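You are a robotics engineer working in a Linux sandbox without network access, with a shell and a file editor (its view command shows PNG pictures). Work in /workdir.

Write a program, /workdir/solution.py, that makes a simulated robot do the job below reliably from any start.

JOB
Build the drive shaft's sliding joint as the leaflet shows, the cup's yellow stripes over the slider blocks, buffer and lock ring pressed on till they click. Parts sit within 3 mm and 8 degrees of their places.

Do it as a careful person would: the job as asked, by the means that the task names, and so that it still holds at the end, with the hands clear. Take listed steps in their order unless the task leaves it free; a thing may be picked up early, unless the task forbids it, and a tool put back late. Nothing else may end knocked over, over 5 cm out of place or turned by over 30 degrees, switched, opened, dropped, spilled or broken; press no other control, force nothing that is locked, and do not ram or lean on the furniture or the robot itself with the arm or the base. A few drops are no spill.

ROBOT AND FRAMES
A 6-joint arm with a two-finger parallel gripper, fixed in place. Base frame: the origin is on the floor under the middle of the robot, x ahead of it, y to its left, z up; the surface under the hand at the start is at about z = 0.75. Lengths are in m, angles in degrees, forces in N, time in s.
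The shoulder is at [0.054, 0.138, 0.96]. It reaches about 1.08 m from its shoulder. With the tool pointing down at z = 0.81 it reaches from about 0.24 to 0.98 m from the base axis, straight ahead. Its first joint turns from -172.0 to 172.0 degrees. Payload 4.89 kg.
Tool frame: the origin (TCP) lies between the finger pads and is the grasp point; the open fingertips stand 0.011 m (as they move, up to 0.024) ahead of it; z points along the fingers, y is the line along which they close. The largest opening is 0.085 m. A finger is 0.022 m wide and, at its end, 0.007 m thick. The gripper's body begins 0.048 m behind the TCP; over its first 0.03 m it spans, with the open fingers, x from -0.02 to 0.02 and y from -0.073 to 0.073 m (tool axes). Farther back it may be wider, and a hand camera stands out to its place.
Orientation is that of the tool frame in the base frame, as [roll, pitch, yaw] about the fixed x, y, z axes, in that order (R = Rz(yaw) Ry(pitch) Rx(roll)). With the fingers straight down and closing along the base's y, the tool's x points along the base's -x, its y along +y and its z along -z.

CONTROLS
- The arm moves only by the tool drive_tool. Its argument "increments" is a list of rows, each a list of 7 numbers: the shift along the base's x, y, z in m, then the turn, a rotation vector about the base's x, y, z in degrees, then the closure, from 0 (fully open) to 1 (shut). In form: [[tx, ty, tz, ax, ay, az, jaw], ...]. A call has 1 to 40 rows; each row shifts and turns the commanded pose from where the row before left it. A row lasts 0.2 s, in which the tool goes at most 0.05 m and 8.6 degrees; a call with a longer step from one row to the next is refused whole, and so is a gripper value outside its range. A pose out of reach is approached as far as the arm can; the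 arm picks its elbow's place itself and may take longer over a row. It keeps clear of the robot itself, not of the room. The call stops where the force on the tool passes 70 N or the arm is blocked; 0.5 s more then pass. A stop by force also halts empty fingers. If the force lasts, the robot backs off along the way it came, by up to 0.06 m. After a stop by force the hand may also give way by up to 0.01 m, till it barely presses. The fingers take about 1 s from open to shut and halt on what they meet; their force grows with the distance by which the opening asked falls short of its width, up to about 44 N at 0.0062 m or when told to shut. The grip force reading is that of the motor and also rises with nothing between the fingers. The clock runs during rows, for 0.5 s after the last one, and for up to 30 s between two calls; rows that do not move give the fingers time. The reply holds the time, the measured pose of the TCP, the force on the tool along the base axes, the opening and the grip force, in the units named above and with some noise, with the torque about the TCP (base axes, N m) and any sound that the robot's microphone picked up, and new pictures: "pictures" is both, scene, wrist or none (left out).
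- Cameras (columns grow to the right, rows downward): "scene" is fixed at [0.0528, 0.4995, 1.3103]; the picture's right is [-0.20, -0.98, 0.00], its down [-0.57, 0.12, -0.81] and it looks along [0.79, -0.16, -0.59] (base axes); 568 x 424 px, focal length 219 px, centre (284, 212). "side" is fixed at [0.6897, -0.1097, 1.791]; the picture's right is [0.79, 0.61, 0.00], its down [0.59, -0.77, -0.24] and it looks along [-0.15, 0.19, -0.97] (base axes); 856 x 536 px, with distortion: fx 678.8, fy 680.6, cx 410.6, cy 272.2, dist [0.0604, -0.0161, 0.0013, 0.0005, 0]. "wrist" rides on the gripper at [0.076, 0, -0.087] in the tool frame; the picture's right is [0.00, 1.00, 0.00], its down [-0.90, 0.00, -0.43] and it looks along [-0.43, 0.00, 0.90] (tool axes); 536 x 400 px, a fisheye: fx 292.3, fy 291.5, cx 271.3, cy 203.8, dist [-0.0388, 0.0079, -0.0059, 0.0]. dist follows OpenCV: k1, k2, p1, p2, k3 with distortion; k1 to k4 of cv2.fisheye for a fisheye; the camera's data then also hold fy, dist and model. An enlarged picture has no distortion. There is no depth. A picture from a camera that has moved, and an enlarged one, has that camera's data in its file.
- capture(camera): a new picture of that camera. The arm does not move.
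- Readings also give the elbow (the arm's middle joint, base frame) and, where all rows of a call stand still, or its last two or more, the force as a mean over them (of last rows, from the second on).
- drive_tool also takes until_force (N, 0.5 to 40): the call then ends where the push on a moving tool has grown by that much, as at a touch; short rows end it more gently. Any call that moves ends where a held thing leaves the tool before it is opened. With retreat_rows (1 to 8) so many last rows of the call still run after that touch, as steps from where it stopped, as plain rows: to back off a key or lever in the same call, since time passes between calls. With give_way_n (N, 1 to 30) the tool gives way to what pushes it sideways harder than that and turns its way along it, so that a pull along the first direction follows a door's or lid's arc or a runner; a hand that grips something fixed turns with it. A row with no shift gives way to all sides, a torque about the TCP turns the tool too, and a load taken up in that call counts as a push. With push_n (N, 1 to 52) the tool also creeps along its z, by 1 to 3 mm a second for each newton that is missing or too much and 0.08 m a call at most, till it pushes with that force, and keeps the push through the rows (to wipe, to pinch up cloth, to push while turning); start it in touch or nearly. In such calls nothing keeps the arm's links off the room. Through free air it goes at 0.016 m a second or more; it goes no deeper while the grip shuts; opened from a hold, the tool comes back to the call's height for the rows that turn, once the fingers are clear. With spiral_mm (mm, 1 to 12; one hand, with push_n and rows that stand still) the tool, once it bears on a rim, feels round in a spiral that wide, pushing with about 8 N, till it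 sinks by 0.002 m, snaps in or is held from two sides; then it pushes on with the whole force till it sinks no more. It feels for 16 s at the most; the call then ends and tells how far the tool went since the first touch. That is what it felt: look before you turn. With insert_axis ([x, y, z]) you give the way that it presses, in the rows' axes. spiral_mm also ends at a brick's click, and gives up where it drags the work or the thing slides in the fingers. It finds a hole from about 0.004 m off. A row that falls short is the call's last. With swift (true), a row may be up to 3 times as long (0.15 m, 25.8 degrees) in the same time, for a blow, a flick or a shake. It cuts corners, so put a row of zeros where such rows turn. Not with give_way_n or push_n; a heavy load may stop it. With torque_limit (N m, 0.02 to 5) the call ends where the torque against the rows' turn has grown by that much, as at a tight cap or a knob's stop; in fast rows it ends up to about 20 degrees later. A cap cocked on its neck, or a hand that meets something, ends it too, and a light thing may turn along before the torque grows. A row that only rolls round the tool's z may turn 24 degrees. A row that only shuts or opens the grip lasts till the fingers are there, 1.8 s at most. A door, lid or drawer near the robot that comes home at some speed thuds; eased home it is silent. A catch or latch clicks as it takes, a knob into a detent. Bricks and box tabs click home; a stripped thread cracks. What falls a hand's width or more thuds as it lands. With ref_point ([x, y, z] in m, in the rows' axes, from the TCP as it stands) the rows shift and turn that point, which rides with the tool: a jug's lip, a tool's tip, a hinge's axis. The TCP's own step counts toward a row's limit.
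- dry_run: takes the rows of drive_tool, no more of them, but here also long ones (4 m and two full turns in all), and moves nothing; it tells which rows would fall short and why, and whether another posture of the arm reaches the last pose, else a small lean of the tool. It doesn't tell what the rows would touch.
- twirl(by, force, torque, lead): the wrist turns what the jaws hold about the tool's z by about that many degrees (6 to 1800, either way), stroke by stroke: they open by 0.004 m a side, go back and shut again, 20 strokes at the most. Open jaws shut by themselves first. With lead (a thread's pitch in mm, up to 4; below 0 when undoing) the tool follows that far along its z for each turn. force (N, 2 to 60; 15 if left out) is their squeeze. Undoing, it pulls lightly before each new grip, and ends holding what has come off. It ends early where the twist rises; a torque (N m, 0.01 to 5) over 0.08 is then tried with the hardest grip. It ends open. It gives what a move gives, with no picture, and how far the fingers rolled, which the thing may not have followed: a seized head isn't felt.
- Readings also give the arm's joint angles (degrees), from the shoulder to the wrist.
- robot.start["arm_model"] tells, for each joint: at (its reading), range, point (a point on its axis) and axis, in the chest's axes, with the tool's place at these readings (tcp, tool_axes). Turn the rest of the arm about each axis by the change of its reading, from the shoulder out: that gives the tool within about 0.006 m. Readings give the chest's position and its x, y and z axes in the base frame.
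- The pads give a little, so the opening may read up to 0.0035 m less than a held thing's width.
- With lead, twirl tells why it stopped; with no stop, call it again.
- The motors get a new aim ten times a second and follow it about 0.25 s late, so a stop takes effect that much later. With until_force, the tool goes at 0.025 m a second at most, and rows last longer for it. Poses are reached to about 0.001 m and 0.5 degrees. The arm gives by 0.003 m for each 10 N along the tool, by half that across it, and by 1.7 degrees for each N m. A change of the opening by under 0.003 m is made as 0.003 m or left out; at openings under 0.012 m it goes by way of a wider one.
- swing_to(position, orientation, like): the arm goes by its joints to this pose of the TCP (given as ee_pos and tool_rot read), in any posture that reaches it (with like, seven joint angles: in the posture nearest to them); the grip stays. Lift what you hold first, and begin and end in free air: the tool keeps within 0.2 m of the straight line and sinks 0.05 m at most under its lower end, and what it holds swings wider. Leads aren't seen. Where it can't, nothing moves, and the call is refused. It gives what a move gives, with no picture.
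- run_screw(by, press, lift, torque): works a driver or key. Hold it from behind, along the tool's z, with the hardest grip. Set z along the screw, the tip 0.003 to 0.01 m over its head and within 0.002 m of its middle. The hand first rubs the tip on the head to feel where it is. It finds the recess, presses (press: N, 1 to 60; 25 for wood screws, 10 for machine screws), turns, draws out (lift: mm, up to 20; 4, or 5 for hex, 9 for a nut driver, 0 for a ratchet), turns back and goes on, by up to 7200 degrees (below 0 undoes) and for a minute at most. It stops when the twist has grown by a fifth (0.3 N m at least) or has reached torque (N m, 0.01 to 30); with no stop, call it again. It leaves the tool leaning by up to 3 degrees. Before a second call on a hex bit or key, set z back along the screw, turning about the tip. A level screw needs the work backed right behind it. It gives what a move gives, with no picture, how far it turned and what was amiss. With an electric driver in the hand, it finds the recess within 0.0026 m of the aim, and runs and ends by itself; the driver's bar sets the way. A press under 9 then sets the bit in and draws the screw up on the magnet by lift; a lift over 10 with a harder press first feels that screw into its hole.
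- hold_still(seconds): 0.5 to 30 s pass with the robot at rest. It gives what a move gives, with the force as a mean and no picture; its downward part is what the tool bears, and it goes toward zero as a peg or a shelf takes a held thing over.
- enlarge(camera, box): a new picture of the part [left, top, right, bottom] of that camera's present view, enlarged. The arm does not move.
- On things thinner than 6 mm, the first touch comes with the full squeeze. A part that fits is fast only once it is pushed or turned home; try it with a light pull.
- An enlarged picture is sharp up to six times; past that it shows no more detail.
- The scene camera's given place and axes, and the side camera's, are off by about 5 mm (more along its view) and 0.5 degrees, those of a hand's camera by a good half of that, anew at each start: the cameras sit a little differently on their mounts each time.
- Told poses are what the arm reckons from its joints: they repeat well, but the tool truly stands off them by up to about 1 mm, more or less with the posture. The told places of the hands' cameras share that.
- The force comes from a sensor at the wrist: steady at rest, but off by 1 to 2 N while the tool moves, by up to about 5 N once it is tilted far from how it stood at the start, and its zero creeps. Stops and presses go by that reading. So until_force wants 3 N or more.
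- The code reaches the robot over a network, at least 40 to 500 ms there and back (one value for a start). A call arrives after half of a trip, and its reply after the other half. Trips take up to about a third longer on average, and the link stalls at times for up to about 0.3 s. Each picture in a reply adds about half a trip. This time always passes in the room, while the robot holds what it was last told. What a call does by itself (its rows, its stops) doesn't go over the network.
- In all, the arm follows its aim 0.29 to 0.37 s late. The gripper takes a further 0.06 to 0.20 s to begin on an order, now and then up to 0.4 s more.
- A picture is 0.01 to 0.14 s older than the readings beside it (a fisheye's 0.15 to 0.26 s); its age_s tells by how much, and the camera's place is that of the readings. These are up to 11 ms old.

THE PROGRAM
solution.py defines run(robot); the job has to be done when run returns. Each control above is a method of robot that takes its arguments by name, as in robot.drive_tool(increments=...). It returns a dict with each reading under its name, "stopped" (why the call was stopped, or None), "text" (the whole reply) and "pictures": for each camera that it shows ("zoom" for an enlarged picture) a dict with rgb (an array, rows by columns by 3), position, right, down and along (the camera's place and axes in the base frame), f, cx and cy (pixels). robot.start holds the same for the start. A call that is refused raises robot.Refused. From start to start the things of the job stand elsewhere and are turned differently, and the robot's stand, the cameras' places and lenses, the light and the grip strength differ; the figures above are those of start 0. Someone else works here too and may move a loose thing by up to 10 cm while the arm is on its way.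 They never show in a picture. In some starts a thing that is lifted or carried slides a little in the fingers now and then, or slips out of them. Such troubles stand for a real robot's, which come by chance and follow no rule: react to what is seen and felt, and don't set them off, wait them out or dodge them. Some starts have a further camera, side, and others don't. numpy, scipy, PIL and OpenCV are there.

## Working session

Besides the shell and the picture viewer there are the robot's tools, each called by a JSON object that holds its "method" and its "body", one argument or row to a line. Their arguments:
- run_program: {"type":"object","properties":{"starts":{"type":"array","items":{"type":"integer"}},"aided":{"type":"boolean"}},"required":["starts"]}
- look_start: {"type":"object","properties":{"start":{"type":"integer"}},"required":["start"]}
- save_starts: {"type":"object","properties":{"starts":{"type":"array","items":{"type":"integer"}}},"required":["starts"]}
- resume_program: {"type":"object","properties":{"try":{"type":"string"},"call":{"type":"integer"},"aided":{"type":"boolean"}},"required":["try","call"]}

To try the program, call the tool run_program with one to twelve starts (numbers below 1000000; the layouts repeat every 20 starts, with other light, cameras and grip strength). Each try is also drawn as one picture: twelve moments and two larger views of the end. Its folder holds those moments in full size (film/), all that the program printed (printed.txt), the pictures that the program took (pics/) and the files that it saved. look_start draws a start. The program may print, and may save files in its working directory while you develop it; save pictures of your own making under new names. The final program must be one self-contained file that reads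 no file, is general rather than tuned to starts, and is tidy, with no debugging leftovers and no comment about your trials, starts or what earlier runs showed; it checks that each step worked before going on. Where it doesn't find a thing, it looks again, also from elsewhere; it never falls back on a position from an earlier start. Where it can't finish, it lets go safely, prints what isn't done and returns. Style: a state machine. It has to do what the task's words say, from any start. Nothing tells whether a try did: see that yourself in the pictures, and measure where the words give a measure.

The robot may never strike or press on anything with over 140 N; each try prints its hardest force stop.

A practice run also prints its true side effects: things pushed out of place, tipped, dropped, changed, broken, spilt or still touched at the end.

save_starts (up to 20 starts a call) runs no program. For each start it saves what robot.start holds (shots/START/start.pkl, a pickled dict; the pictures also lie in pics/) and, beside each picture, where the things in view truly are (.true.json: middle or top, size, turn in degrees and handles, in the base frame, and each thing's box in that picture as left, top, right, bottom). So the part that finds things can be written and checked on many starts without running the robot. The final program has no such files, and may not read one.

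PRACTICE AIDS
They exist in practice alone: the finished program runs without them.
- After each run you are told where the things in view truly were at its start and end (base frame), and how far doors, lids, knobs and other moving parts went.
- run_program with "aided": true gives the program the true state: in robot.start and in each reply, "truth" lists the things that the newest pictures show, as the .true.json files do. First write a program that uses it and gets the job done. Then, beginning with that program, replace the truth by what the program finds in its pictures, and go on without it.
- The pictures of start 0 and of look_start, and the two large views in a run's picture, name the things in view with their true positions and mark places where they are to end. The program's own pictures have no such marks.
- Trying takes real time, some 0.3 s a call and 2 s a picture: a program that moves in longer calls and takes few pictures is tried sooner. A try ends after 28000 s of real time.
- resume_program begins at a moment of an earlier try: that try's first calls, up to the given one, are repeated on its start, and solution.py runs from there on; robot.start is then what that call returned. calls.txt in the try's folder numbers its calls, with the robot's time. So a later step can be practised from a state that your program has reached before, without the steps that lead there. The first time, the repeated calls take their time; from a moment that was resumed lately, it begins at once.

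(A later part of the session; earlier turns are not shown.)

```bash
cd /workdir && cat src/a_core.py src/b_vision.py
```

```text
"""Builds the drive shaft's sliding joint as its leaflet shows.

Order: boot, cross pin, two slider blocks, buffer, cup, band, bearing, lock ring.
The hand camera is calibrated on the fixture. Every part is found by its colour, measured by
fitting its edges, measured again in the hand, fitted by feel, and checked in a picture.
Lengths are in metres and angles in radians unless a name says otherwise.
"""
import math

import cv2
import numpy as np
from scipy.spatial.transform import Rotation

MM = 1e-3
DEG = math.pi / 180
EX, EY, EZ = np.eye(3)

# The hand, in the tool frame.
TOOL_DOWN = np.diag([-1.0, 1.0, -1.0])
CAMERA_AT = np.array([76.5, 0.0, -86.6]) * MM
CAMERA_AXES = np.array([[0, 1, 0], [-0.9023, 0, -0.4311], [-0.4311, 0, 0.9023]]).T
FULL_OPENING = 85 * MM
PAD_HALF_WIDTH = 11 * MM
FINGER_THICKNESS = 7 * MM


class Setback(Exception):
    """A step did not go as planned; it may be tried again."""


class Impasse(Exception):
    """The job cannot be finished."""


# ---------------------------------------------------------------- geometry

def turn(vector):
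    return cv2.Rodrigues(np.asarray(vector, float))[0]


def turn_vector(matrix):
    return Rotation.from_matrix(matrix).as_rotvec()


def unit(vector):
    return vector / (np.linalg.norm(vector, axis=-1, keepdims=True) + 1e-12)


def wrap(angle, period=2 * math.pi):
    return (angle + period / 2) % period - period / 2


def heading(vector):
    return math.atan2(vector[1], vector[0])


def level(angle):
    """The horizontal unit vector with this heading."""
    return np.array([math.cos(angle), math.sin(angle), 0.0])


def angle_between(a, b):
    return math.atan2(np.linalg.norm(np.cross(a, b)), np.dot(a, b))


def align(a, b):
    """The least rotation that takes direction a to direction b."""
    return turn(unit(np.cross(a, b)) * angle_between(a, b))


class Pose:
    """A place p and axes R."""

    def __init__(self, p=(0, 0, 0), R=None):
        self.p = np.array(p, float)
        self.R = np.eye(3) if R is None else np.array(R, float)

    def __matmul__(self, other):
        return Pose(self.out(other.p), self.R @ other.R)

    def inverse(self):
        return Pose(-self.p @ self.R, self.R.T)

    def out(self, points):
        return np.asarray(points) @ self.R.T + self.p

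    def into(self, points):
        return (np.asarray(points) - self.p) @ self.R

    def shifted(self, by):
        return Pose(self.p + by, self.R)

    def turned(self, vector, about=None):
        about = self.p if about is None else about
        return Pose(about + turn(vector) @ (self.p - about), turn(vector) @ self.R)


def hand_axes(yaw, pitch=0.0):
    """Fingers down, the camera looking towards yaw; pitch swings the fingers that way."""
    return turn(EZ * yaw) @ turn(-EY * pitch) @ TOOL_DOWN


def hand_yaw(axes):
    return heading(np.cross(axes[:, 1], EZ))


def tip_reach(opening):
    """How far the fingertips stand ahead of the TCP."""
    return MM * np.interp(opening / MM, [0, 10, 20, 28, 42, 52, 60, 70, 85],
                          [24.0, 24.4, 24.1, 23.6, 22.3, 20.6, 18.9, 16.3, 11.0])


# ---------------------------------------------------------------- the arm

class Arm:
    """Moves the tool and keeps track of its commanded and its measured pose."""

    def __init__(self, robot):
        self.robot = robot
        self.jaw = 0.0
        self.clicks = 0
        self._read(robot.start)
        self.aim = Pose(self.pose.p, self.pose.R)
        model = robot.start["arm_model"]
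        points = np.array(model["point"]) + robot.start["chest position"]
        self.pivot = points[0]
        self.side_offset = np.dot(points[5] - points[0], model["axis"][1])
        self.hand_length = points[5][2] - self.pose.p[2]
        self.wrist_length = np.linalg.norm(points[6][:2] - points[5][:2])
        self.stretch = sum(np.linalg.norm(np.cross(points[k + 1] - points[k], model["axis"][1]))
                           for k in (2, 3))

    def _read(self, reply):
        self.reply = reply
        axes = Rotation.from_euler("xyz", reply["tool_rot"], degrees=True).as_matrix()
        self.pose = Pose(reply["ee_pos"], axes)
        self.force = np.array(reply.get("mean force", reply["ft_force"]))
        self.opening = reply["gripper_width"]
        heard = reply["text"].partition("heard:")[2].partition("\n")[0]
        self.clicks += "snap" in heard or "click" in heard

    def _base_turn(self, wrist):
        offset = wrist[:2] - self.pivot[:2]
        return heading(offset) - math.asin(min(1, self.side_offset / np.linalg.norm(offset)))

    def _wrist_yaw(self, pose):
        """The hand's yaw, unwrapped so that it lies within the last joint's range."""
        base = self._base_turn(pose.p - self.hand_length * pose.R[:, 2])
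        return base + wrap(hand_yaw(pose.R) - base), base

    def reach_margin(self, pose):
        """By how much the arm could stretch beyond this pose; below zero it is out of reach."""
        base = self._wrist_yaw(pose)[1]
        link = unit(np.cross(pose.R[:, 2], level(base + math.pi / 2)))
        if angle_between(link, -pose.R[:, 0]) > 160 * DEG:
            return -1.0
        wrist = pose.p - self.hand_length * pose.R[:, 2] - self.wrist_length * link - self.pivot
        span = math.hypot(np.dot(wrist, level(base)), wrist[2])
        return min(self.stretch - 10 * MM - span, span - 0.09)

    def outward(self, point):
        """The heading from the arm's foot to a point."""
        return heading(point - self.pivot)

    def within_reach(self, pose):
        """The pose, moved towards or away from the arm's foot as far as it needs to be."""
        way = level(self.outward(pose.p)) * (-1 if np.linalg.norm((pose.p - self.pivot)[:2]) > 0.55 else 1)
        for shift in np.arange(0, 0.35, 0.01):
            if self.reach_margin(pose.shifted(way * shift)) > 0:
                return pose.shifted(way * shift)
        return pose

    def drive(self, poses, settle=0, **options):
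        """One row for each pose. Tells whether the call was stopped."""
        rows, last = [], self.aim
        for pose in poses:
            rows.append([*(pose.p - last.p), *(turn_vector(pose.R @ last.R.T) / DEG), self.jaw])
            last = pose
        rows += [[0.0] * 6 + [self.jaw]] * settle
        rows = np.array(rows, float).tolist()
        for first in range(0, len(rows), 40):
            self._read(self.robot.drive_tool(increments=rows[first:first + 40], **options))
            if self.reply["stopped"]:
                kept = np.allclose(last.R, self.aim.R, atol=1e-6)
                self.aim = Pose(self.pose.p, last.R if kept else self.pose.R)
                return True
        self.aim = last
        return False

    def line(self, start, goal, step=40 * MM, swing=8 * DEG):
        """Poses from start to goal, turning the way that the last joint allows."""
        yaw0, yaw1 = self._wrist_yaw(start)[0], self._wrist_yaw(goal)[0]
        lean0 = turn(-EZ * yaw0) @ start.R
        lean = turn_vector(turn(-EZ * yaw1) @ goal.R @ lean0.T)
        count = max(1, math.ceil(np.linalg.norm(goal.p - start.p) / step - 1e-6),
                    math.ceil(math.hypot(yaw1 - yaw0, np.linalg.norm(lean)) / swing))
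        return [Pose(start.p + t * (goal.p - start.p),
                     turn(EZ * (yaw0 + t * (yaw1 - yaw0))) @ turn(t * lean) @ lean0)
                for t in np.arange(1, count + 1) / count]

    def move(self, *goals, step=40 * MM):
        """A move through free air, with a short dwell at each corner."""
        poses = [self.aim]
        for goal in goals:
            poses += self.line(poses[-1], goal, step) + [goal]
        if self.drive(poses[1:], settle=2):
            raise Setback("the arm was stopped: " + self.reply["stopped"])
        if np.linalg.norm(turn_vector(self.pose.R @ self.aim.R.T)) > 1.0 * DEG:
            self.aim = Pose(self.aim.p, self.pose.R)
        if np.abs(self.pose.p - self.aim.p).max() > 1.5 * MM:
            self.aim = Pose(self.pose.p, self.aim.R)

    def place(self, goal, point=np.zeros(3)):
        """A short move that brings a point of the tool frame as near to its goal as the arm can."""
        self.move(goal, step=20 * MM)
        for _ in range(3):
            error = (goal.out(point) - self.pose.out(point)) / MM
            steps = np.where(np.abs(error) > 0.56, np.round(error), 0) * MM
            if not steps.any():
                break
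            self.shift(steps)

    def shift(self, by, step=20 * MM):
        """A straight move, also in touch with things. Tells whether it was stopped."""
        return self.drive(self.line(self.aim, self.aim.shifted(by), step), settle=3)

    def feel(self, by, force, step=2 * MM):
        """A straight move that ends at a touch. Tells whether it touched."""
        return self.drive(self.line(self.aim, self.aim.shifted(by), step), until_force=force)

    def grip(self, opening):
        """Drives the fingers to this opening."""
        self.jaw = float(np.clip(1 - opening / FULL_OPENING, 0, 1))
        self.drive([], settle=3)

    def rest(self):
        """Stands still; gives the mean force."""
        self._read(self.robot.hold_still(seconds=0.5))
        return self.force


# ---------------------------------------------------------------- pictures

class View:
    """A picture with its camera: pinhole, or fisheye for the hand camera's whole view."""

    def __init__(self, picture, tool=None, mount=np.zeros(6)):
        self.rgb = picture["rgb"]
        self.size = np.array(self.rgb.shape[1::-1])
        self.focal = np.array([picture["f"], picture.get("fy") or picture["f"]])
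        self.centre = np.array([picture["cx"], picture["cy"]])
        self.fisheye = picture["dist"] if picture.get("model") == "fisheye" else None
        axes = np.stack([picture["right"], picture["down"], picture["along"]], 1)
        self.told = Pose(picture["position"], Rotation.from_matrix(axes).as_matrix())
        self.tool = None
        if tool is not None:
            self.tool = Pose(tool.p, self.told.R @ Rotation.from_matrix(CAMERA_AXES.T).as_matrix())
            self.told.p = self.tool.out(CAMERA_AT)
        self.remount(mount)
        self.tone = cv2.GaussianBlur(16 * np.sqrt(self.rgb.astype(np.float32) + 4), (0, 0), 0.9)

    def remount(self, mount):
        self.camera = self.told @ Pose(mount[:3], turn(mount[3:]))

    def project(self, points):
        local = self.camera.into(points)
        if self.fisheye is None:
            return self.centre + self.focal * local[..., :2] / np.maximum(local[..., 2:], 1e-3)
        radius = np.linalg.norm(local[..., :2], axis=-1, keepdims=True) + 1e-9
        angle = np.minimum(np.arctan2(radius, local[..., 2:]), 1.4)
        bent = angle * (1 + sum(k * angle ** (2 * n + 2) for n, k in enumerate(self.fisheye)))
        return self.centre + self.focal * local[..., :2] / radius * bent

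    def shows(self, pixels, margin=3):
        return np.all((pixels > margin) & (pixels < self.size - 1 - margin), axis=-1)

    def sample(self, image, pixels):
        pixels = np.asarray(pixels, np.float32) - 0.5
        return cv2.remap(image, pixels[..., 0], pixels[..., 1], cv2.INTER_LINEAR,
                         borderMode=cv2.BORDER_REPLICATE)

    def pixel_size(self, point):
        return self.camera.into(point)[2] / self.focal[0]


class Eye:
    """The hand camera, with the error of its mount once that is known."""

    def __init__(self, arm):
        self.arm = arm
        self.mount = np.zeros(6)
        self.lens = arm.robot.start["pictures"]["wrist"]

    def whole(self):
        picture = self.arm.robot.capture(camera="wrist")["pictures"]["wrist"]
        return View(picture, self.arm.pose, self.mount)

    def zoom(self, point, span):
        """An enlarged picture that covers about span around the point."""
        axes = self.arm.pose.R @ CAMERA_AXES
        lens = dict(self.lens, right=axes[:, 0], down=axes[:, 1], along=axes[:, 2])
        view = View(lens, self.arm.pose, self.mount)
        half = max(42, span / 2 / np.linalg.norm(point - view.camera.p) * view.focal[0])
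        half = min(half, view.size[1] / 2 - 1)
        middle = np.clip(view.project(point), half, view.size - half)
        box = [int(k) for k in (*(middle - half), *(middle + half))]
        picture = self.arm.robot.enlarge(camera="wrist", box=box)["pictures"]["zoom"]
        return View(picture, self.arm.pose, self.mount)


def viewpoint(target, yaw, pitch, distance, above=0.0):
    """The tool pose that shows target at this distance, that angle above the picture's middle."""
    axes = hand_axes(yaw, pitch)
    sight = axes @ CAMERA_AXES @ [0, -math.sin(above), math.cos(above)]
    return Pose(target - distance * sight - axes @ CAMERA_AT, axes)


# ---------------------------------------------------------------- shapes

def curve(function, count, first=0.0, last=2 * math.pi):
    """Points along a parametric curve, with their tangents: an array [count, 2, 3]."""
    t = first + (last - first) * (np.arange(count) + 0.5) / count
    points = function(t)
    return np.stack([points, unit(function(t + 1e-4) - points)], 1)


def circle(radius, z):
    count = int(np.clip(radius / MM * 4, 28, 64))
    return curve(lambda a: np.stack([radius * np.cos(a), radius * np.sin(a), z + 0 * a], 1), count)


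def segment(a, b, count=10):
    a, b = np.array(a, float), np.array(b, float)
    return curve(lambda t: a + t[:, None] * (b - a), count, 0.06, 0.94)


class Round:
    """A turned part, z along its axis. Outlines and rims are (radius, z) in millimetres."""

    def __init__(self, outside, bore, rims, walls=()):
        self.outside = np.array(outside, float) * MM
        self.bore = np.array(bore or [(-1, 0)], float) * MM
        self.rims = np.concatenate([circle(r * MM, z * MM) for r, z in rims])
        self.walls = np.array(walls, float) * MM
        self.radius = self.outside[:, 0].max()
        self.bottom, self.top = self.outside[0, 1], self.outside[-1, 1]
        self.middle = EZ * (self.bottom + self.top) / 2
        self.span = math.hypot(2 * self.radius, self.top - self.bottom)

    def contains(self, points):
        r, z = np.hypot(points[..., 0], points[..., 1]), points[..., 2]
        skin = 0.05 * MM
        return ((z > self.bottom + skin) & (z < self.top - skin)
                & (r < np.interp(z, self.outside[:, 1], self.outside[:, 0]) - skin)
                & (r > np.interp(z, self.bore[:, 1], self.bore[:, 0]) + skin))

    def edges(self, eye):
        found = [self.rims]
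        for radius, low, high in self.walls:
            spread = math.acos(min(1, radius / (math.hypot(eye[0], eye[1]) + 1e-9)))
            for sign in (-1, 1) if spread > 0.3 else ():
                foot = radius * level(heading(eye) + sign * spread)
                count = int(np.clip((high - low) / MM / 1.5, 4, 20))
                found.append(segment(foot + EZ * low, foot + EZ * high, count))
        return np.concatenate(found)


class Oval:
    """A soft round part as fingers that close along its y narrow it."""

    def __init__(self, shape, narrowing):
        self.shape, self.middle, self.span = shape, shape.middle, shape.span
        self.scale = np.array([1.0, narrowing, 1.0])

    def contains(self, points):
        return self.shape.contains(points / self.scale)

    def edges(self, eye):
        return self.shape.edges(eye / self.scale) * self.scale


class Block:
    """A slider block about its middle, z along its bore."""
    half, depth, bevel, bore = 8.35 * MM, 3.9 * MM, 1.4 * MM, 5.25 * MM
    middle, span, radius = np.zeros(3), 26 * MM, 9.5 * MM

    def __init__(self):
        found = [circle(self.bore, z) for z in (-self.depth, self.depth)]
        flat = self.half - self.bevel
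        for quarter in range(4):
            side = Pose(R=turn(EZ * quarter * math.pi / 2))
            for sign in (-1, 1):
                found.append(segment(*side.out([[self.half, -flat, sign * self.depth],
                                                [self.half, flat, sign * self.depth]]), 12))
                found.append(segment(*side.out([[self.half, sign * flat, -self.depth],
                                                [self.half, sign * flat, self.depth]]), 5))
        self.lines = np.concatenate(found)

    def contains(self, points):
        x, y, z = np.abs(np.moveaxis(points, -1, 0)) + 0.05 * MM
        return ((np.maximum(x, y) < self.half) & (x + y < 2 * self.half - self.bevel)
                & (z < self.depth) & (np.hypot(x, y) > self.bore + 0.15 * MM))

    def edges(self, eye):
        return self.lines


class Plate:
    """The fixture's red plate, by the edges that stand out against the bench."""
    half = np.array([45.0, 62.0]) * MM
    height = 7 * MM
    middle, span = np.zeros(3), 155 * MM

    def contains(self, points):
        x, y, z = np.abs(points[..., 0]), np.abs(points[..., 1]), points[..., 2]
        return (x < 26 * MM) & (y < 32 * MM) & (z < 38 * MM)

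    def edges(self, eye):
        found = []
        for across, along in ((0, 1), (1, 0)):
            for sign in (-1, 1):
                ends = np.zeros((2, 3))
                ends[:, across] = sign * (self.half[across] - 0.1 * MM)
                ends[:, along] = -self.half[along], self.half[along]
                ends[:, 2] = 1.0 * MM if sign * eye[across] > self.half[across] else self.height - 0.2 * MM
                found.append(segment(*ends, 18))
        return np.concatenate(found)


class Fingers:
    """The two fingers in the tool frame, as far as they hide things."""

    def __init__(self, opening):
        self.opening = opening

    def contains(self, points):
        x, y, z = np.abs(points[..., 0]), np.abs(points[..., 1]), points[..., 2]
        return ((x < PAD_HALF_WIDTH + 0.7 * MM) & (y > self.opening / 2 - 0.3 * MM)
                & (y < self.opening / 2 + 16 * MM) & (z < tip_reach(self.opening) + 0.7 * MM))


HOLE_HEIGHT, HOLE_RADIUS, SHAFT_RADIUS, SPIGOT_TOP = 121 * MM, 5.2 * MM, 12 * MM, 140 * MM


class Shaft(Round):
    """The shaft in the fixture's frame, with the mouths of its cross hole."""

    def __init__(self):
        super().__init__([(18, 51), (18, 55), (12, 55.1), (12, 131), (10, 133), (5, 133.01),
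                          (5, 139), (4, 140)], None, [(4, 140), (5, 139), (10, 133), (12, 131)])
        self.middle, self.span = EZ * 130 * MM, 36 * MM
        for sign in (-1, 1):
            def mouth(a):
                x = HOLE_RADIUS * np.cos(a)
                return np.stack([x, sign * np.sqrt(SHAFT_RADIUS ** 2 - x ** 2),
                                 HOLE_HEIGHT + HOLE_RADIUS * np.sin(a)], 1)
            self.rims = np.concatenate([self.rims, curve(mouth, 24)])


PLATE, SHAFT, BLOCK = Plate(), Shaft(), Block()
BOOT = Round([(15, 0), (15, 8), (22, 20), (29.6, 38), (29.6, 40), (27.9, 40.5), (27.3, 49.4)],
             [(12.7, 0), (12.7, 8), (23.2, 40.5), (26.5, 40.6), (26.7, 49.4)],
             [(27.3, 49.4), (29.6, 39), (23.2, 40.5), (12.7, 0)])
PIN = Round([(4, -20), (5, -19), (5, 19), (4, 20)], None,
            [(4, -20), (5, -19), (5, 19), (4, 20)], [(5, -19, 19)])
BUFFER = Round([(9.9, 0), (9.9, 10.3), (8.4, 11.8)], None,
               [(9.9, 0), (9.9, 10.3), (8.4, 11.8)], [(9.9, 0, 10.3)])
CUP = Round([(26, 0), (26, 51), (23, 54), (13, 54.01), (13, 57), (10, 57.01), (10, 69), (8, 69.5),
             (8, 78.8), (6.8, 80)], None,
            [(26, 0), (26, 51), (23, 54), (13, 57), (10, 69), (8, 78.8), (6.8, 80)], [(26, 0, 51)])
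BAND = Round([(30.5, 0), (30.5, 8.7)], [(29.3, 0), (29.3, 8.7)], [(30.5, 8.7), (29.3, 8.7)])
BEARING = Round([(21, 0), (21, 12)], [(10.2, 0), (10.2, 11.4), (10.8, 12)],
                [(21, 11.7), (18.85, 12), (13.1, 12), (10.8, 12)])
RING = Round([(14, 0), (14, 4)], [(8.2, 0), (8.2, 3.4), (8.8, 4)], [(13.85, 4), (8.8, 4), (14, 0)])


# ---------------------------------------------------------------- edge fitting

def visible_edges(view, shape, pose, screens=()):
    """The shape's edge samples that neither it nor the screens, (shape, pose) pairs, hide."""
    edges = shape.edges(pose.into(view.camera.p))
    points = pose.out(edges[:, 0])
    steps = np.concatenate([np.arange(0.3, 12, 0.4), np.arange(12, 110, 1.2)]) * MM
    rays = points[:, None] + unit(view.camera.p - points)[:, None] * steps[:, None]
    shown = view.shows(view.project(points))
    for screen, where in [(shape, pose), *screens]:
        shown &= ~screen.contains(where.into(rays)).any(1)
    return edges[shown]


def outline(view, edges, pose):
    """Where the edge samples lie in the picture, and their normals there."""
    pixels = view.project(pose.out(edges[:, 0]))
    along = unit(view.project(pose.out(edges[:, 0] + 1e-4 * edges[:, 1])) - pixels)
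    return pixels, along[:, ::-1] * [-1, 1]


def find_edges(view, pixels, normals, reach):
    """The picture's edge next to each sample, within reach pixels, and how clear it is (0 to 1)."""
    offsets = np.arange(-reach - 1, reach + 1.01, 0.5)
    across = pixels[:, None] + normals[:, None] * offsets[:, None]
    along = normals[:, None, ::-1] * [-1, 1]
    profile = sum(view.sample(view.tone, across + k * along) for k in (-3, -1, 1, 3)) / 4
    slope, offsets = np.linalg.norm(profile[:, 2:] - profile[:, :-2], axis=2), offsets[2:-2]
    before, here, after = slope[:, :-2], slope[:, 1:-1], slope[:, 2:]
    merit = np.sqrt(here) * (here >= before) * (here > after) * np.exp(-(offsets / reach) ** 2)
    pick = np.arange(len(pixels)), merit.argmax(1)
    a, b, c = before[pick], here[pick], after[pick]
    clarity = np.clip((b - 2.5) / 5, 0, 1) * (merit[pick] > 0)
    offset = offsets[pick[1]] + 0.25 * (a - c) / np.minimum(a - 2 * b + c, -1e-6)
    return pixels + normals * np.where(clarity > 0, offset, 0)[:, None], clarity


def adjust(scene, count, reaches):
    """Fits count unknowns, each a priori 0 +- 1, to the edges in pictures.

    scene(x) lists (view, shape, pose, screens). Gives x and, for each entry, the share of its
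    edge samples that lie on an edge of the picture.
    """
    x = np.zeros(count)
    for reach in reaches:
        targets = []
        for view, shape, pose, screens in scene(x):
            edges = visible_edges(view, shape, pose, screens)
            if len(edges) < 8:
                targets.append(None)
                continue
            pixels, normals = outline(view, edges, pose)
            targets.append((edges[:, 0], normals, *find_edges(view, pixels, normals, reach)))
        if not any(targets):
            return x, [0.0] * len(targets)

        def misses(values):
            return [((view.project(pose.out(target[0])) - target[2]) * target[1]).sum(1)
                    for (view, _, pose, _), target in zip(scene(values), targets) if target]

        trust = np.concatenate([t[3] * min(1.0, 40 / len(t[3])) for t in targets if t])
        miss = np.concatenate(misses(x))
        slopes = np.stack([np.concatenate(misses(x + 1e-3 * e)) - miss for e in np.eye(count)], 1) / 1e-3
        change = np.zeros(count)
        for _ in range(6):
            weight = trust / (1 + ((miss + slopes @ change) / max(0.7, reach / 4)) ** 2)
            change = -np.linalg.solve(slopes.T @ (slopes * weight[:, None]) + np.eye(count),
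                                      slopes.T @ (weight * miss) + x)
        x = x + change
    left = iter(misses(x))
    return x, [float(np.mean((np.abs(next(left)) < 1.5) & (t[3] > 0.2))) if t else 0.0 for t in targets]


def best_shifts(view, shape, pose, screens, reach):
    """Slides the outline over the picture. Gives the best overlap and its shift in pixels."""
    edges = visible_edges(view, shape, pose, screens)
    if len(edges) < 8:
        return 0.0, np.zeros(2)
    pixels, normals = outline(view, edges[::1 + len(edges) // 130], pose)
    if not hasattr(view, "steepness"):
        dy, dx = np.gradient(cv2.GaussianBlur(view.tone, (0, 0), 1.3), axis=(0, 1))
        view.steepness = np.stack([(dx * dx).sum(2), (2 * dx * dy).sum(2), (dy * dy).sum(2)], -1)
    grid = np.arange(-reach, reach + 0.1, max(2.0, reach / 22))
    shifts = np.stack(np.meshgrid(grid, grid), -1).reshape(-1, 2)
    tensor = view.sample(view.steepness, pixels[:, None] + shifts)
    mix = np.stack([normals[:, 0] ** 2, normals[:, 0] * normals[:, 1], normals[:, 1] ** 2], 1)
    across = np.maximum(np.einsum("nsk,nk->ns", tensor, mix), 0)
    total = tensor[..., 0] + tensor[..., 2] + 1e-6
    score = ((across / total) ** 3 * np.sqrt(across) / (np.sqrt(across) + 2.5)).mean(0)
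    return float(score.max()), shifts[score.argmax()]


def fit_pose(views, shape, guesses, spread, axes=np.eye(3), search=0.0, screens=()):
    """The pose that best explains the views, and the share of edges that it explains.

    spread says how far the guesses may be off: three shifts along the axes, three turns about
    them. With search, the outline is first slid that far over the first view.
    """
    spread = np.asarray(spread, float)
    view, ranked = views[0], []
    for guess in guesses:
        score = 0.0
        if search:
            middle = guess.out(shape.middle)
            score, shift = best_shifts(view, shape, guess, screens, search / view.pixel_size(middle))
            ways = axes * spread[:3]
            effect = (view.project(middle + 1e-3 * ways.T) - view.project(middle)).T / 1e-3
            guess = guess.shifted(ways @ np.linalg.pinv(effect) @ shift)
        ranked.append((score, guess))
    results = []
    for _, guess in sorted(ranked, key=lambda pair: -pair[0])[:3]:
        def moved(x):
            change = x * spread
            return guess.turned(axes @ change[3:], guess.out(shape.middle)).shifted(axes @ change[:3])
        x, shares = adjust(lambda x: [(v, shape, moved(x), screens) for v in views], 6, (7, 5, 3, 2, 2))
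        results.append((moved(x), float(np.mean(shares))))
    return max(results, key=lambda result: result[1])
```

```bash
cd /workdir && cat src/c_find.py src/d_parts.py
```

```text
# ---------------------------------------------------------------- finding things by colour

def ramp(value, low, high):
    return np.clip((value - low) / (high - low), 0, 1)


def tint(rgb, usable):
    """Redness, blueness and brightness of each pixel, as logarithms, against the bench near it."""
    red, green, blue = np.moveaxis(np.log(cv2.GaussianBlur(rgb.astype(np.float32), (0, 0), 0.7) + 4), -1, 0)
    colour = np.dstack([red - green, blue - green, (red + green + blue) / 3])
    greenish = usable & (colour[..., 0] < -0.02) & (colour[..., 1] < -0.05) & (colour[..., 2] > 3.8)
    usual = np.median(colour[greenish if greenish.any() else usable], 0)
    bench = usual
    for tolerance in (0.09, 0.06, 0.05):
        off = (colour - bench) / [tolerance, 1.3 * tolerance, 7 * tolerance]
        weight = (usable & (np.linalg.norm(off, axis=2) < 1)).astype(np.float32)[..., None]
        sums = cv2.GaussianBlur(np.dstack([colour * weight, weight]), (0, 0), 14)
        bench = (sums[..., :3] + 1e-3 * usual) / (sums[..., 3:] + 1e-3)
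    return np.moveaxis(colour - bench, -1, 0).astype(np.float32)


def colour_maps(rgb, usable):
    """How much each pixel looks like each material, from 0 to 1."""
    red, blue, light = tint(rgb, usable)
    dark = ramp(-light, 0.6, 0.9)
    thing = np.maximum(ramp(np.hypot(red, 0.7 * blue), 0.05, 0.11), dark)
    ripple = np.abs(light - cv2.GaussianBlur(light, (0, 0), 2.0))
    maps = {
        "seen": 1.0,
        "bench": 1 - thing,
        "red": ramp(red, 0.3, 0.45) * ramp(blue, -0.15, -0.02),
        "orange": ramp(red, 0.35, 0.5) * ramp(-blue, -0.1, 0.0),
        "brass": np.maximum(ramp(red - blue, 0.15, 0.4), 0.6 * thing) * ramp(-red, -0.6, -0.45),
        "blue": ramp(blue - red, 0.08, 0.2) * ramp(blue, 0.1, 0.2),
        "black": dark,
        "steel": ramp(red, 0.05, 0.11) * ramp(blue - red, -0.3, -0.17) * ramp(light, -0.7, -0.45),
        "thin": cv2.dilate(ramp(ripple, 0.02, 0.08), np.ones((2, 2))),
    }
    return {name: (values * usable).astype(np.float32) for name, values in maps.items()}


class Mark:
    """A patch of one material that gives a thing away: a disc, a ring or a bar.

    Sizes are in millimetres; the material has to end within gap of the patch.
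    """

    def __init__(self, material, height, width, hole=0, length=0, gap=4):
        self.material, self.height, self.width = material, height * MM, width * MM
        self.hole, self.length, self.gap = hole * MM, length * MM, gap * MM

    def stencils(self, cell):
        """For each heading: the patch, its surroundings and the bench farther out."""
        count = int((math.hypot(self.width, self.length) / 2 + 26 * MM) / cell)
        y, x = np.mgrid[-count:count + 1, -count:count + 1] * cell
        for angle in np.arange(0, 180, 15 if self.length else 180) * DEG:
            if self.length:
                along = np.abs(x * math.cos(angle) + y * math.sin(angle)) - self.length / 2
                across = np.abs(y * math.cos(angle) - x * math.sin(angle)) - self.width / 2
                beyond = np.maximum(along, across)
            else:
                beyond = np.hypot(x, y) - self.width / 2
                if self.hole:
                    beyond = np.maximum(beyond, self.hole / 2 - np.hypot(x, y))
            zones = beyond <= 0, np.abs(beyond - self.gap - 2.5 * MM) < 2.5 * MM, np.abs(beyond - 22 * MM) < 3 * MM
            yield angle, [(zone / zone.sum()).astype(np.float32) for zone in zones]


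class Overview:
    """A whole picture of the bench, in which things are spotted by their marks."""
    cell = 2 * MM

    def __init__(self, view):
        self.view = view
        rows, columns = np.mgrid[:view.size[1], :view.size[0]]
        usable = np.ones(rows.shape, bool)
        if view.tool:
            corners = [[PAD_HALF_WIDTH, side * FULL_OPENING / 2, tip_reach(FULL_OPENING)] for side in (-1, 1)]
            (left, top), (right, _) = view.project(view.tool.out(corners))
            between = (columns > left + 14) & (columns < right - 14) & (rows < 0.9 * view.size[1])
            lit = np.hypot(columns - view.centre[0], rows - view.centre[1]) < 280
            usable = lit & (between | (rows < top - 8))
        self.maps = colour_maps(view.rgb, usable)

    def read(self, material, pixels):
        columns, rows = np.moveaxis(np.clip(pixels, 0, self.view.size - 1).astype(int), -1, 0)
        return self.maps[material][rows, columns] * self.view.shows(pixels, 1)

    def spot(self, mark, table, centre, reach, count=4):
        """The likeliest places of the mark within reach of centre: (score, place, heading)."""
        steps = np.arange(-reach, reach, self.cell)
        grid = np.dstack([*np.meshgrid(centre[0] + steps, centre[1] + steps),
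                          np.full((len(steps),) * 2, table + mark.height)])
        pixels = self.view.project(grid)
        image, bench = self.read(mark.material, pixels), self.read("bench", pixels)
        scores, angles = [], []
        for angle, (patch, around, far) in mark.stencils(self.cell):
            scores.append(cv2.filter2D(image, -1, patch) * (1 - cv2.filter2D(image, -1, around)) ** 2
                          * cv2.filter2D(bench, -1, far))
            angles.append(angle)
        score, best = np.max(scores, 0), np.argmax(scores, 0)
        found = []
        while len(found) < count and score.max() > 0.08:
            row, column = np.unravel_index(score.argmax(), score.shape)
            found.append((float(score.max()), grid[row, column], angles[best[row, column]]))
            cv2.circle(score, (int(column), int(row)), int(max(16 * MM, 0.6 * mark.width) / self.cell), 0, -1)
        return found

# ---------------------------------------------------------------- the parts and the bench

def grasp_pose(point, yaw, pitch, opening, tips):
    """The tool pose with the fingertips' lowest corners at height tips, gripping above point."""
    axes = hand_axes(yaw, pitch)
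    along = np.clip(pitch / (35 * DEG) * PAD_HALF_WIDTH, -9 * MM, 9 * MM)
    height = tips + (PAD_HALF_WIDTH - abs(along)) * abs(math.sin(pitch))
    return Pose([point[0], point[1], height] - axes @ [along, 0, tip_reach(opening)], axes)


def lying(angle):
    """Axes with z level, pointing along this heading, and y up."""
    return np.stack([level(angle + math.pi / 2), EZ, level(angle)], 1)


class Part:
    """A round part that stands on the bench as it will sit on the shaft. Sizes in millimetres.

    tips: how far above its foot the fingertips grip it; stand: the height of its holder, if any.
    """

    def __init__(self, name, shape, mark, width, tips, squeeze=10, stand=0, pitches=(0, 18, 32), soft=False):
        self.name, self.shape, self.mark = name, shape, mark
        self.width, self.tips, self.squeeze, self.stand = np.array([width, tips, squeeze, stand]) * MM
        self.pitches = np.array(pitches) * DEG
        self.soft = soft
        self.pose = None

    def rests(self, place, table):
        """The poses in which it may be resting about this place."""
        return [Pose([*place[:2], table + height]) for height in {0, self.stand}]

    def yaws(self):
        return np.arange(0, 360, 10) * DEG

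    def grasps(self):
        """Tool poses from which it can be fitted without changing the grip."""
        return [grasp_pose(self.pose.p, yaw, pitch, self.width, self.pose.p[2] + self.tips)
                for pitch in self.pitches for yaw in self.yaws()]

    def seen(self, view, pose):
        self.pose = pose

    def in_fingers(self, tool):
        """Its pose in the tool frame once the fingers have shut on it and centred it."""
        held = tool.inverse() @ Pose(self.pose.p, turn(EZ * hand_yaw(tool.R)))
        held.p[1] = 0
        return held

    def gripped_shape(self, opening):
        return Oval(self.shape, min(1.0, opening / self.width)) if self.soft else self.shape


class Cup(Part):
    """The cup; its x axis runs through the yellow stripes."""

    @staticmethod
    def stripe(view, pose):
        """The angle about the cup's axis at which a stripe shows, or None."""
        angles = np.arange(0, 360, 0.5) * DEG
        normals = np.stack([np.cos(angles), np.sin(angles), 0 * angles], 1)
        points = normals[:, None] * CUP.radius + np.linspace(20, 38, 8)[:, None] * MM * EZ
        facing = (unit(pose.into(view.camera.p) - points) * normals[:, None]).sum(2) > 0.08
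        red, green, blue = np.moveaxis(view.sample(view.rgb, view.project(pose.out(points))) + 1.0, -1, 0)
        yellow = (np.minimum(red, 1.2 * green) - blue) / (red + green + blue + 30) > 0.17
        striped = (yellow & facing).mean(1) > 0.6
        return np.angle(np.exp(2j * angles[striped]).sum()) / 2 if striped.sum() > 14 else None

    def seen(self, view, pose):
        angle = self.stripe(view, pose)
        if angle is None:
            angle = heading(pose.into(view.camera.p)) + math.pi / 2
        self.pose = pose @ Pose(R=turn(EZ * angle))

    def yaws(self):
        return heading(self.pose.R[:, 0]) + (np.arange(-30, 31, 10) + [[0], [180]]).ravel() * DEG

    def in_fingers(self, tool):
        held = tool.inverse() @ self.pose
        held.p[1] = 0
        return held


class Lying(Part):
    """A part that is gripped with its axis level, sticking out ahead of the fingers' middle."""

    def __init__(self, *details, ahead, **more):
        super().__init__(*details, **more)
        self.ahead = ahead * MM

    def rests(self, place, table):
        return [Pose([*place[:2], table + height + self.width / 2], lying(angle))
                for height in {0, self.stand} for angle in np.arange(0, 180, 12) * DEG]

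    def grasps(self):
        return [grasp_pose(self.pose.p - way * self.ahead, heading(way), 0, self.width,
                           self.pose.p[2] - self.width / 2 + self.tips)
                for way in (self.pose.R[:, 2], -self.pose.R[:, 2])]

    def in_fingers(self, tool):
        return Pose(tool.into(self.pose.p) * [1, 0, 1], TOOL_DOWN.T @ lying(0))


def hand_points(opening):
    """Points on the outside of the fingers, the gripper, the wrist and the camera."""
    tip, half, points = tip_reach(opening), opening / 2, []
    for z, x, y in [(tip, 11, half), (tip, 11, half + 7 * MM), (tip - 12 * MM, 11, half + 9 * MM),
                    (tip - 20 * MM, 14, half + 16 * MM), (tip - 40 * MM, 20, half + 26 * MM),
                    (tip - 55 * MM, 20, min(half + 48 * MM, 73 * MM))]:
        points += [[along, side * y, z] for along in np.linspace(-x, x, 5) * MM for side in (-1, 1)]
    for z, radius, x in [(-78, 45, 0), (-150, 55, 0), (-70, 26, 76), (-95, 30, 76)]:
        points += [(radius * level(angle) + [x, 0, z]) * MM for angle in np.arange(0, 360, 20) * DEG]
    return np.array(points)


class Bench:
    """A map of how high things stand on the bench."""
    cell, reach = 3 * MM, 0.66

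    def __init__(self, fixture, parts):
        self.fixture, self.parts, self.table = fixture, parts, fixture.p[2]
        self.corner = fixture.p[:2] - self.reach
        steps = np.arange(0, 2 * self.reach, self.cell)
        self.grid = np.dstack([*np.meshgrid(*(self.corner[:, None] + steps)), np.full((len(steps),) * 2, self.table)])
        self.others = np.zeros(self.grid.shape[:2], np.float32)
        self.shaft_top = SPIGOT_TOP

    def carve(self, overviews):
        """A place is free from the height at which some picture shows bare bench behind it."""
        def shown(material, points):
            return np.max([o.read(material, o.view.project(points)) for o in overviews], 0) > 0.6

        self.others[:] = 0
        taken = shown("seen", self.grid)
        for low, high in zip(LEVELS, LEVELS[1:]):
            taken[taken] = ~shown("bench", self.grid[taken] + EZ * low)
            self.others[taken] = high
        local = np.abs(self.fixture.into(self.grid))
        self.others[(local[..., :2] < PLATE.half + 8 * MM).all(2)] = 0
        self.others[(local[..., :2] < PLATE.half).all(2)] = 13 * MM
        self.others[(local[..., :2] < [40 * MM, 34 * MM]).all(2)] = 42 * MM

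    def distance(self, point):
        return np.linalg.norm(self.grid[..., :2] - point[:2], axis=2)

    def account_for(self, part):
        """Takes a part that has been recognised, and its holder, out of the other things."""
        foot = part.pose.out(part.shape.edges(EZ)[:, 0])[:, 2].min() - self.table
        apart = self.distance(part.pose.out(part.shape.middle))
        reach = 0.6 * part.shape.span + 6 * MM if foot < 6 * MM else 40 * MM
        self.others[(apart < reach) & (self.distance(self.fixture.p) > 60 * MM)] = 0

    def heights(self, without=None):
        heights = self.others.copy()
        heights[self.distance(self.fixture.p) < 33 * MM] = self.shaft_top
        for part in self.parts:
            if part.pose is not None and part is not without:
                points = part.pose.out(part.shape.edges(EZ)[:, 0])
                cells = np.round((points[:, :2] - self.corner) / self.cell).astype(np.int32)
                patch = cv2.fillConvexPoly(0 * heights, cv2.convexHull(cells), points[:, 2].max() - self.table)
                heights = np.maximum(heights, patch)
        return heights

    def clash(self, heights, points):
        """How far, in sum, points reach down into things on the map."""
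        columns, rows = np.clip(np.round((points[:, :2] - self.corner) / self.cell), 0, len(heights) - 1).astype(int).T
        return float(np.clip(self.table + heights[rows, columns] - points[:, 2], 0, 20 * MM).sum())

    def widen(self, heights, margin):
        size = 2 * round(margin / self.cell) + 1
        wide = cv2.dilate(heights, cv2.getStructuringElement(cv2.MORPH_ELLIPSE, (size, size)))
        return wide + margin * (wide > 0)


LEVELS = np.array([0, 10, 20, 35, 50, 65, 80, 100, 130, 160, 200, 240, 270]) * MM
```

```bash
cd /workdir && sed -n 1,300p src/e_job.py
```

```text
# ---------------------------------------------------------------- the job

PLATE_MARK = Mark("red", 10, 90, length=124)
TABLE_GUESS = 0.75
ON_BENCH = (3 * MM, 3 * MM, 0.4 * MM, 0.002, 0.002, 0.12)
HELD_FAST = (1.5 * MM, 0.7 * MM, 0.05 * MM, 0.002, 0.002, 0.002)
HELD_LOOSELY = (2 * MM, 0.7 * MM, 3 * MM, 0.002, 0.08, 0.002)
FINGER_ROOM = 10 * MM
STIFFNESS = 2.4 / MM
PIN_HALF = 20 * MM
BLOCK_LIP = np.array([0, 5.2, 4]) * MM
TRIES = 4


class Seat:
    """Where a round part's foot goes, in millimetres above the bench.

    entry: where it is still clear of everything; caught: from where on it is guided; home: its
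    place. press: the opening with which the fingertips push it home, if it has to be pushed.
    """

    def __init__(self, entry, caught, home, push=8, press=None, clicks=False):
        self.entry, self.caught, self.home = np.array([entry, caught, home]) * MM
        self.push, self.press, self.clicks = push, press and press * MM, clicks


class Job:
    """The state machine: each state is a method that returns the next one."""

    def __init__(self, robot):
        self.arm = Arm(robot)
        self.eye = Eye(self.arm)
        block_mark = Mark("brass", 10, 14)
        boot = Part("boot", BOOT, Mark("black", 30, 50, gap=10), 59, 34, squeeze=9, soft=True)
        pin = Lying("cross pin", PIN, Mark("steel", 17, 7, length=38), 10, 0.6, stand=10, ahead=26)
        left = Lying("left slider block", BLOCK, block_mark, 17, 2, ahead=5)
        right = Lying("right slider block", BLOCK, block_mark, 17, 2, ahead=5)
        buffer = Part("buffer", BUFFER, Mark("orange", 9, 19), 20, 2, soft=True)
        cup = Cup("cup", CUP, Mark("steel", 56, 46, gap=8), 52, 30, pitches=(0, 18))
        band = Part("band", BAND, Mark("thin", 6, 63, hole=56), 61, 1.5, squeeze=4, pitches=(-35,))
        bearing = Part("bearing", BEARING, Mark("blue", 12, 38, hole=26), 42, 2)
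        ring = Part("lock ring", RING, Mark("brass", 12, 32, gap=12), 28, 0.6, stand=12)
        self.parts = [boot, pin, left, right, buffer, cup, band, bearing, ring]
        self.seats = {boot: Seat(140, 59, 55.5, push=5),
                      buffer: Seat(140, 136, 132.8, press=2, clicks=True),
                      cup: Seat(145, 99.5, 97),
                      band: Seat(177, 99, 96, push=4),
                      bearing: Seat(177, 164.5, 154.7, push=12, press=22),
                      ring: Seat(177, 173, 167.2, push=10, press=18.5, clicks=True)}
        self.sides = {left: 1, right: -1}
        self.todo = list(self.parts)
        self.fixture = self.bench = self.axis = None
        self.overviews = []
        self.held = self.origin = None
        self.unloaded = np.zeros(3)
        self.held_share = 0.0
        self.clicked = False
        self.pin_offset = 0.0
        self.setbacks = 0
        self.problem = None

    @property
    def part(self):
        return self.todo[0]

    def run(self):
        state = self.find_fixture
        while state:
            try:
                state = state()
            except (Setback, self.arm.robot.Refused) as trouble:
                self.setbacks += 1
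                self.problem = trouble
                state = self.recover if self.setbacks <= TRIES else self.give_up
            except Impasse as trouble:
                self.problem = trouble
                state = self.give_up

    # ---- states

    def find_fixture(self):
        """Spots the red plate in the fixed camera's picture, else from the hand, and looks closer."""
        arm = self.arm
        scene = Overview(View(arm.robot.capture(camera="scene")["pictures"]["scene"]))
        hints = [place for _, place, _ in scene.spot(PLATE_MARK, TABLE_GUESS, [0.5, 0], 0.7, 3)]
        hints += [arm.pivot * [1, 1, 0] + 0.58 * level(angle * DEG) + EZ * TABLE_GUESS for angle in (0, -40, 40)]
        arm.grip(FULL_OPENING)
        for hint in hints:
            arm.move(arm.within_reach(viewpoint(hint, arm.outward(hint), 0, 0.42, 12 * DEG)))
            for _, place, angle in Overview(self.eye.whole()).spot(PLATE_MARK, TABLE_GUESS, hint, 0.3, 2):
                yaw = arm.outward(place) + wrap(angle + math.pi / 2 - arm.outward(place), math.pi)
                guesses = [Pose([*place[:2], TABLE_GUESS], turn(EZ * (yaw + k * DEG))) for k in (0, -6, 6)]
                pose, share = fit_pose([self.eye.zoom(place, 0.24)], PLATE, guesses,
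                                       (0.01, 0.01, 0.005, 0.001, 0.001, 0.1), search=15 * MM)
                if share > 0.55:
                    self.fixture = Pose(pose.p, turn(EZ * heading(pose.R[:, 0])))
                    return self.calibrate
        raise Setback("the fixture was not found")

    def calibrate(self):
        """Fits the fixture's place and the camera's mount to views from all round and one touch."""
        arm, eye, rough = self.arm, self.eye, self.fixture
        views = []
        for yaw, pitch, distance, above in [(0, 0, 0.2, 20), (0, 25, 0.2, 0), (-90, 25, 0.2, 0), (-90, 0, 0.16, 0),
                                            (0, 0, 0.16, 0), (90, 0, 0.16, 0), (90, 25, 0.2, 0)]:
            arm.move(viewpoint(rough.out(SHAFT.middle), self.yaw(yaw), pitch * DEG, distance, above * DEG))
            views += [(eye.zoom(rough.out(EZ * 0.03), 0.2), PLATE), (eye.zoom(rough.out(SHAFT.middle), 0.06), SHAFT)]
        values = np.array([*rough.p, self.yaw(), *eye.mount])
        spread = np.array([0.01, 0.01, 1e-5, 0.05, 0.004, 0.004, 0.004, 0.006, 0.006, 0.006])

        def refine(shapes, reaches):
            def scene(x):
                trial = values + x * spread
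                pose = Pose(trial[:3], turn(EZ * trial[3]))
                for view, _ in views:
                    view.remount(trial[4:])
                return [(view, shape, pose, [(SHAFT, pose)]) for view, shape in views if shape in shapes]
            x, shares = adjust(scene, len(spread), reaches)
            values[:] += x * spread
            return np.mean(shares)

        refine([PLATE], (22, 14, 8, 5, 3))
        arm.move(Pose([*values[:2], values[2] + SPIGOT_TOP + 40 * MM], hand_axes(self.yaw())))
        arm.grip(2 * MM)
        values[2] = self.touch_down(35 * MM) - tip_reach(arm.opening) - SPIGOT_TOP
        arm.shift(EZ * 30 * MM)
        arm.grip(FULL_OPENING)
        refine([PLATE], (14, 8, 5, 3))
        if refine([PLATE, SHAFT], (7, 5, 3, 2, 2)) < 0.5:
            raise Setback("the fixture could not be measured")
        eye.mount = values[4:]
        self.fixture = Pose(values[:3], turn(EZ * values[3]))
        self.axis = self.fixture.p
        self.bench = Bench(self.fixture, self.parts)
        self.setbacks = 0
        return self.take_stock

    def take_stock(self):
        """Surveys the bench and finds the parts, so that the hand can keep clear of them."""
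        self.survey()
        for part in self.todo:
            self.search(part, self.overviews)
        return self.locate

    def locate(self):
        """Makes sure that the next part's place is known."""
        for shift in (0.0, 0.12):
            if self.part.pose is None:
                self.survey(shift)
                self.search(self.part, self.overviews)
        if self.part.pose is None:
            raise Impasse(f"the {self.part.name} was not found")
        return self.pick

    def pick(self):
        """Looks at the part once more from just above, grips it and lifts it."""
        arm, part = self.arm, self.part
        self.open_to(part.width + FINGER_ROOM)
        self.travel(arm.within_reach(self.best_grasp().shifted(EZ * 60 * MM)))
        before = part.pose
        if not self.examine(part, [before] + part.rests(before.p, self.bench.table), 10 * MM):
            self.look_around(before.p)
            return self.locate
        grasp = self.best_grasp()
        if np.linalg.norm(turn_vector(grasp.R @ arm.pose.R.T)) > 15 * DEG:
            self.travel(arm.within_reach(grasp.shifted(EZ * 60 * MM)))
        arm.place(grasp.shifted(EZ * (part.shape.span / 2 + 5 * MM)))
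        self.confirm_unmoved()
        if arm.feel(EZ * (grasp.p[2] - arm.pose.p[2]), 5, step=4 * MM):
            if arm.pose.p[2] > grasp.p[2] + 3 * MM:
                raise Setback(f"something is in the way at the {part.name}")
        self.confirm_unmoved()
        arm.grip(part.width - part.squeeze)
        if not part.width - part.squeeze + 0.5 * MM < arm.opening < part.width + 2 * MM:
            raise Setback(f"the fingers missed the {part.name}")
        self.held = part.in_fingers(arm.pose)
        self.origin, part.pose = part.pose, None
        self.measure_held(fresh=True)
        arm.move(arm.within_reach(arm.aim.shifted(EZ * 40 * MM)), step=15 * MM)
        if part in self.sides:
            return self.hang_block
        return self.seat_part if part in self.seats else self.insert_pin

    def seat_part(self):
        """Lowers a round part over the shaft; where it meets a rim, tries a little to the side."""
        arm, part, seat = self.arm, self.part, self.seats[self.part]
        self.travel(self.upright_over(seat.entry + 12 * MM))
        clicks = arm.clicks
        for nudge in np.array([[0, 0, 0], [0, 0, 0], [1, 0, 0], [-1, 0, 0], [0, 1, 0], [0, -1, 0]]) * 1.3 * MM:
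            self.measure_held()
            arm.place(self.upright_over(seat.entry + 4 * MM).shifted(nudge), self.held.p)
            if self.lower(self.held.p, seat.home - 2 * MM, seat.push) < seat.caught:
                self.clicked = arm.clicks > clicks
                self.let_go(part.shape.top + 10 * MM + max(0, self.bench.shaft_top - seat.home - part.shape.top))
                return self.press_home if seat.press and not self.clicked else self.check
            arm.move(self.upright_over(seat.entry + 12 * MM), step=10 * MM)
        raise Setback(f"the {part.name} would not go on")

    def press_home(self):
        """Pushes the part down with the fingertips till it clicks or is at its stop."""
        arm, part, seat = self.arm, self.part, self.seats[self.part]
        start = max(self.bench.shaft_top, seat.caught + part.shape.top) + 4 * MM
        above = Pose(self.axis + EZ * (start + tip_reach(seat.press)), hand_axes(arm.outward(self.axis)))
        self.travel(above.shifted(EZ * 10 * MM))
        arm.grip(seat.press)
        arm.place(above)
        clicks, tips = arm.clicks, EZ * tip_reach(seat.press)
        floor = seat.home + part.shape.top - 2.5 * MM
        height = self.lower(tips, floor, 30) - part.shape.top
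        if arm.clicks == clicks and (seat.clicks or height > seat.home + 0.7 * MM):
            height = self.lower(tips, floor, 58, self.unloaded) - part.shape.top
        self.clicked = arm.clicks > clicks or height < seat.home + 0.3 * MM
        self.unload()
        arm.shift(EZ * 25 * MM)
        if seat.clicks and not self.clicked:
            raise Setback(f"the {part.name} did not click")
        return self.check

    def insert_pin(self):
        """Pushes the pin in from the left, till a little more of it stands out there."""
        arm = self.arm

        def tool(offset, aside=0.0, up=0.0):
            place = self.fixture.out([aside, offset, HOLE_HEIGHT + up])
            return Pose(place, lying(self.yaw(-90))) @ self.held.inverse()

        clear, goal = SHAFT_RADIUS + PIN_HALF + 3 * MM, 2 * MM
        self.travel(tool(clear + 3 * MM))
        for aside, up in np.array([(0, 0), (0, 1), (0, -1), (1, 0), (-1, 0), (0, 2), (0, -2)]) * 1.2 * MM:
            self.measure_held()
            arm.place(tool(clear, aside, up), self.held.out(EZ * PIN_HALF))
            self.advance(-self.fixture.R[:, 1], clear - goal, 9)
            if self.fixture.into(self.carried().p)[1] < goal + 1.5 * MM:
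                self.let_go(35 * MM)
                return self.check
            arm.move(tool(clear + 3 * MM), step=5 * MM)
        raise Setback("the cross pin would not go in")

    def hang_block(self):
        """Hooks the tilted block over the pin's end, rights it and slides it on.

        The pin is loose in the shaft. Pressed sideways it binds there, so it stays where it is.
        """
        arm, side = self.arm, self.sides[self.part]
        out, across = side * self.fixture.R[:, 1], self.fixture.R[:, 0]
        upright, lean = lying(heading(-out)), np.cross(out, EZ) * 22 * DEG
        end = PIN_HALF + side * self.pin_offset

        def tool(distance, up, tilt):
            lip = self.fixture.out(EZ * (HOLE_HEIGHT + 4.5 * MM + up)) + out * distance
            return Pose(lip, turn(tilt) @ upright) @ Pose(-BLOCK_LIP) @ self.held.inverse()

        self.travel(Pose(self.fixture.out(EZ * (SPIGOT_TOP + 15 * MM)), upright) @ self.held.inverse())
        self.measure_held()
        self.touch_down(16 * MM)
        gap = self.fixture.into(self.carried().p)[2] - self.part.width / 2 - SPIGOT_TOP
        self.held = self.held.shifted(-arm.pose.R.T @ EZ * gap)
        arm.shift(EZ * 6 * MM)
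        self.measure_held(fresh=True)
        unloaded = arm.force
        lip = self.held.out(BLOCK_LIP)
        arm.move(tool(end + 8 * MM, 30 * MM, 0 * lean), tool(end + 6 * MM, 2 * MM, lean), step=15 * MM)
        arm.place(tool(end + 2 * MM, 1.5 * MM, lean), lip)
        arm.shift(-out * 6 * MM, step=2 * MM)
        arm.shift(-EZ * 4 * MM, step=1 * MM)
        hooked = arm.aim
        arm.drive([hooked.turned(-lean * k / 6, hooked.out(lip)) for k in range(1, 7)], settle=3)
        load = (arm.force - unloaded)[2]
        arm.shift(across * 2.5 * MM + EZ * MM, step=2 * MM)
        for _ in range(4):
            if (arm.force - unloaded)[2] > 1.0:
                arm.shift(EZ * MM)
        if load < 2 or np.dot(arm.force - unloaded, across) > -1.5:
            self.back_off(out * 12 * MM)
            raise Setback(f"the {self.part.name} missed the pin")
        arm.shift(-out * (np.dot(arm.pose.out(lip) - self.fixture.p, out) - SHAFT_RADIUS + MM), step=1 * MM)
        self.unloaded = unloaded
        self.let_go(30 * MM)
        return self.close_up

    def close_up(self):
        """Closes the fingers along the pin, which pushes it and the blocks up to their places."""
        opening, offset = (43 * MM, -MM) if self.sides.get(self.part) == 1 else (39 * MM, 0)
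        place = self.fixture.out([0, offset, HOLE_HEIGHT - 8 * MM + tip_reach(opening)])
        around = Pose(place, hand_axes(self.yaw()))
        self.arm.grip(opening + 18 * MM)
        self.arm.move(around.shifted(EZ * 35 * MM))
        self.arm.place(around)
        self.arm.grip(opening)
        self.arm.grip(opening + 12 * MM)
        self.arm.shift(EZ * 35 * MM)
        return self.check

    def check(self):
        """Looks whether the part sits in its place."""
        part = self.part
        if not self.sits(part):
            raise Setback(f"the {part.name} is not in its place")
        self.todo.pop(0)
```

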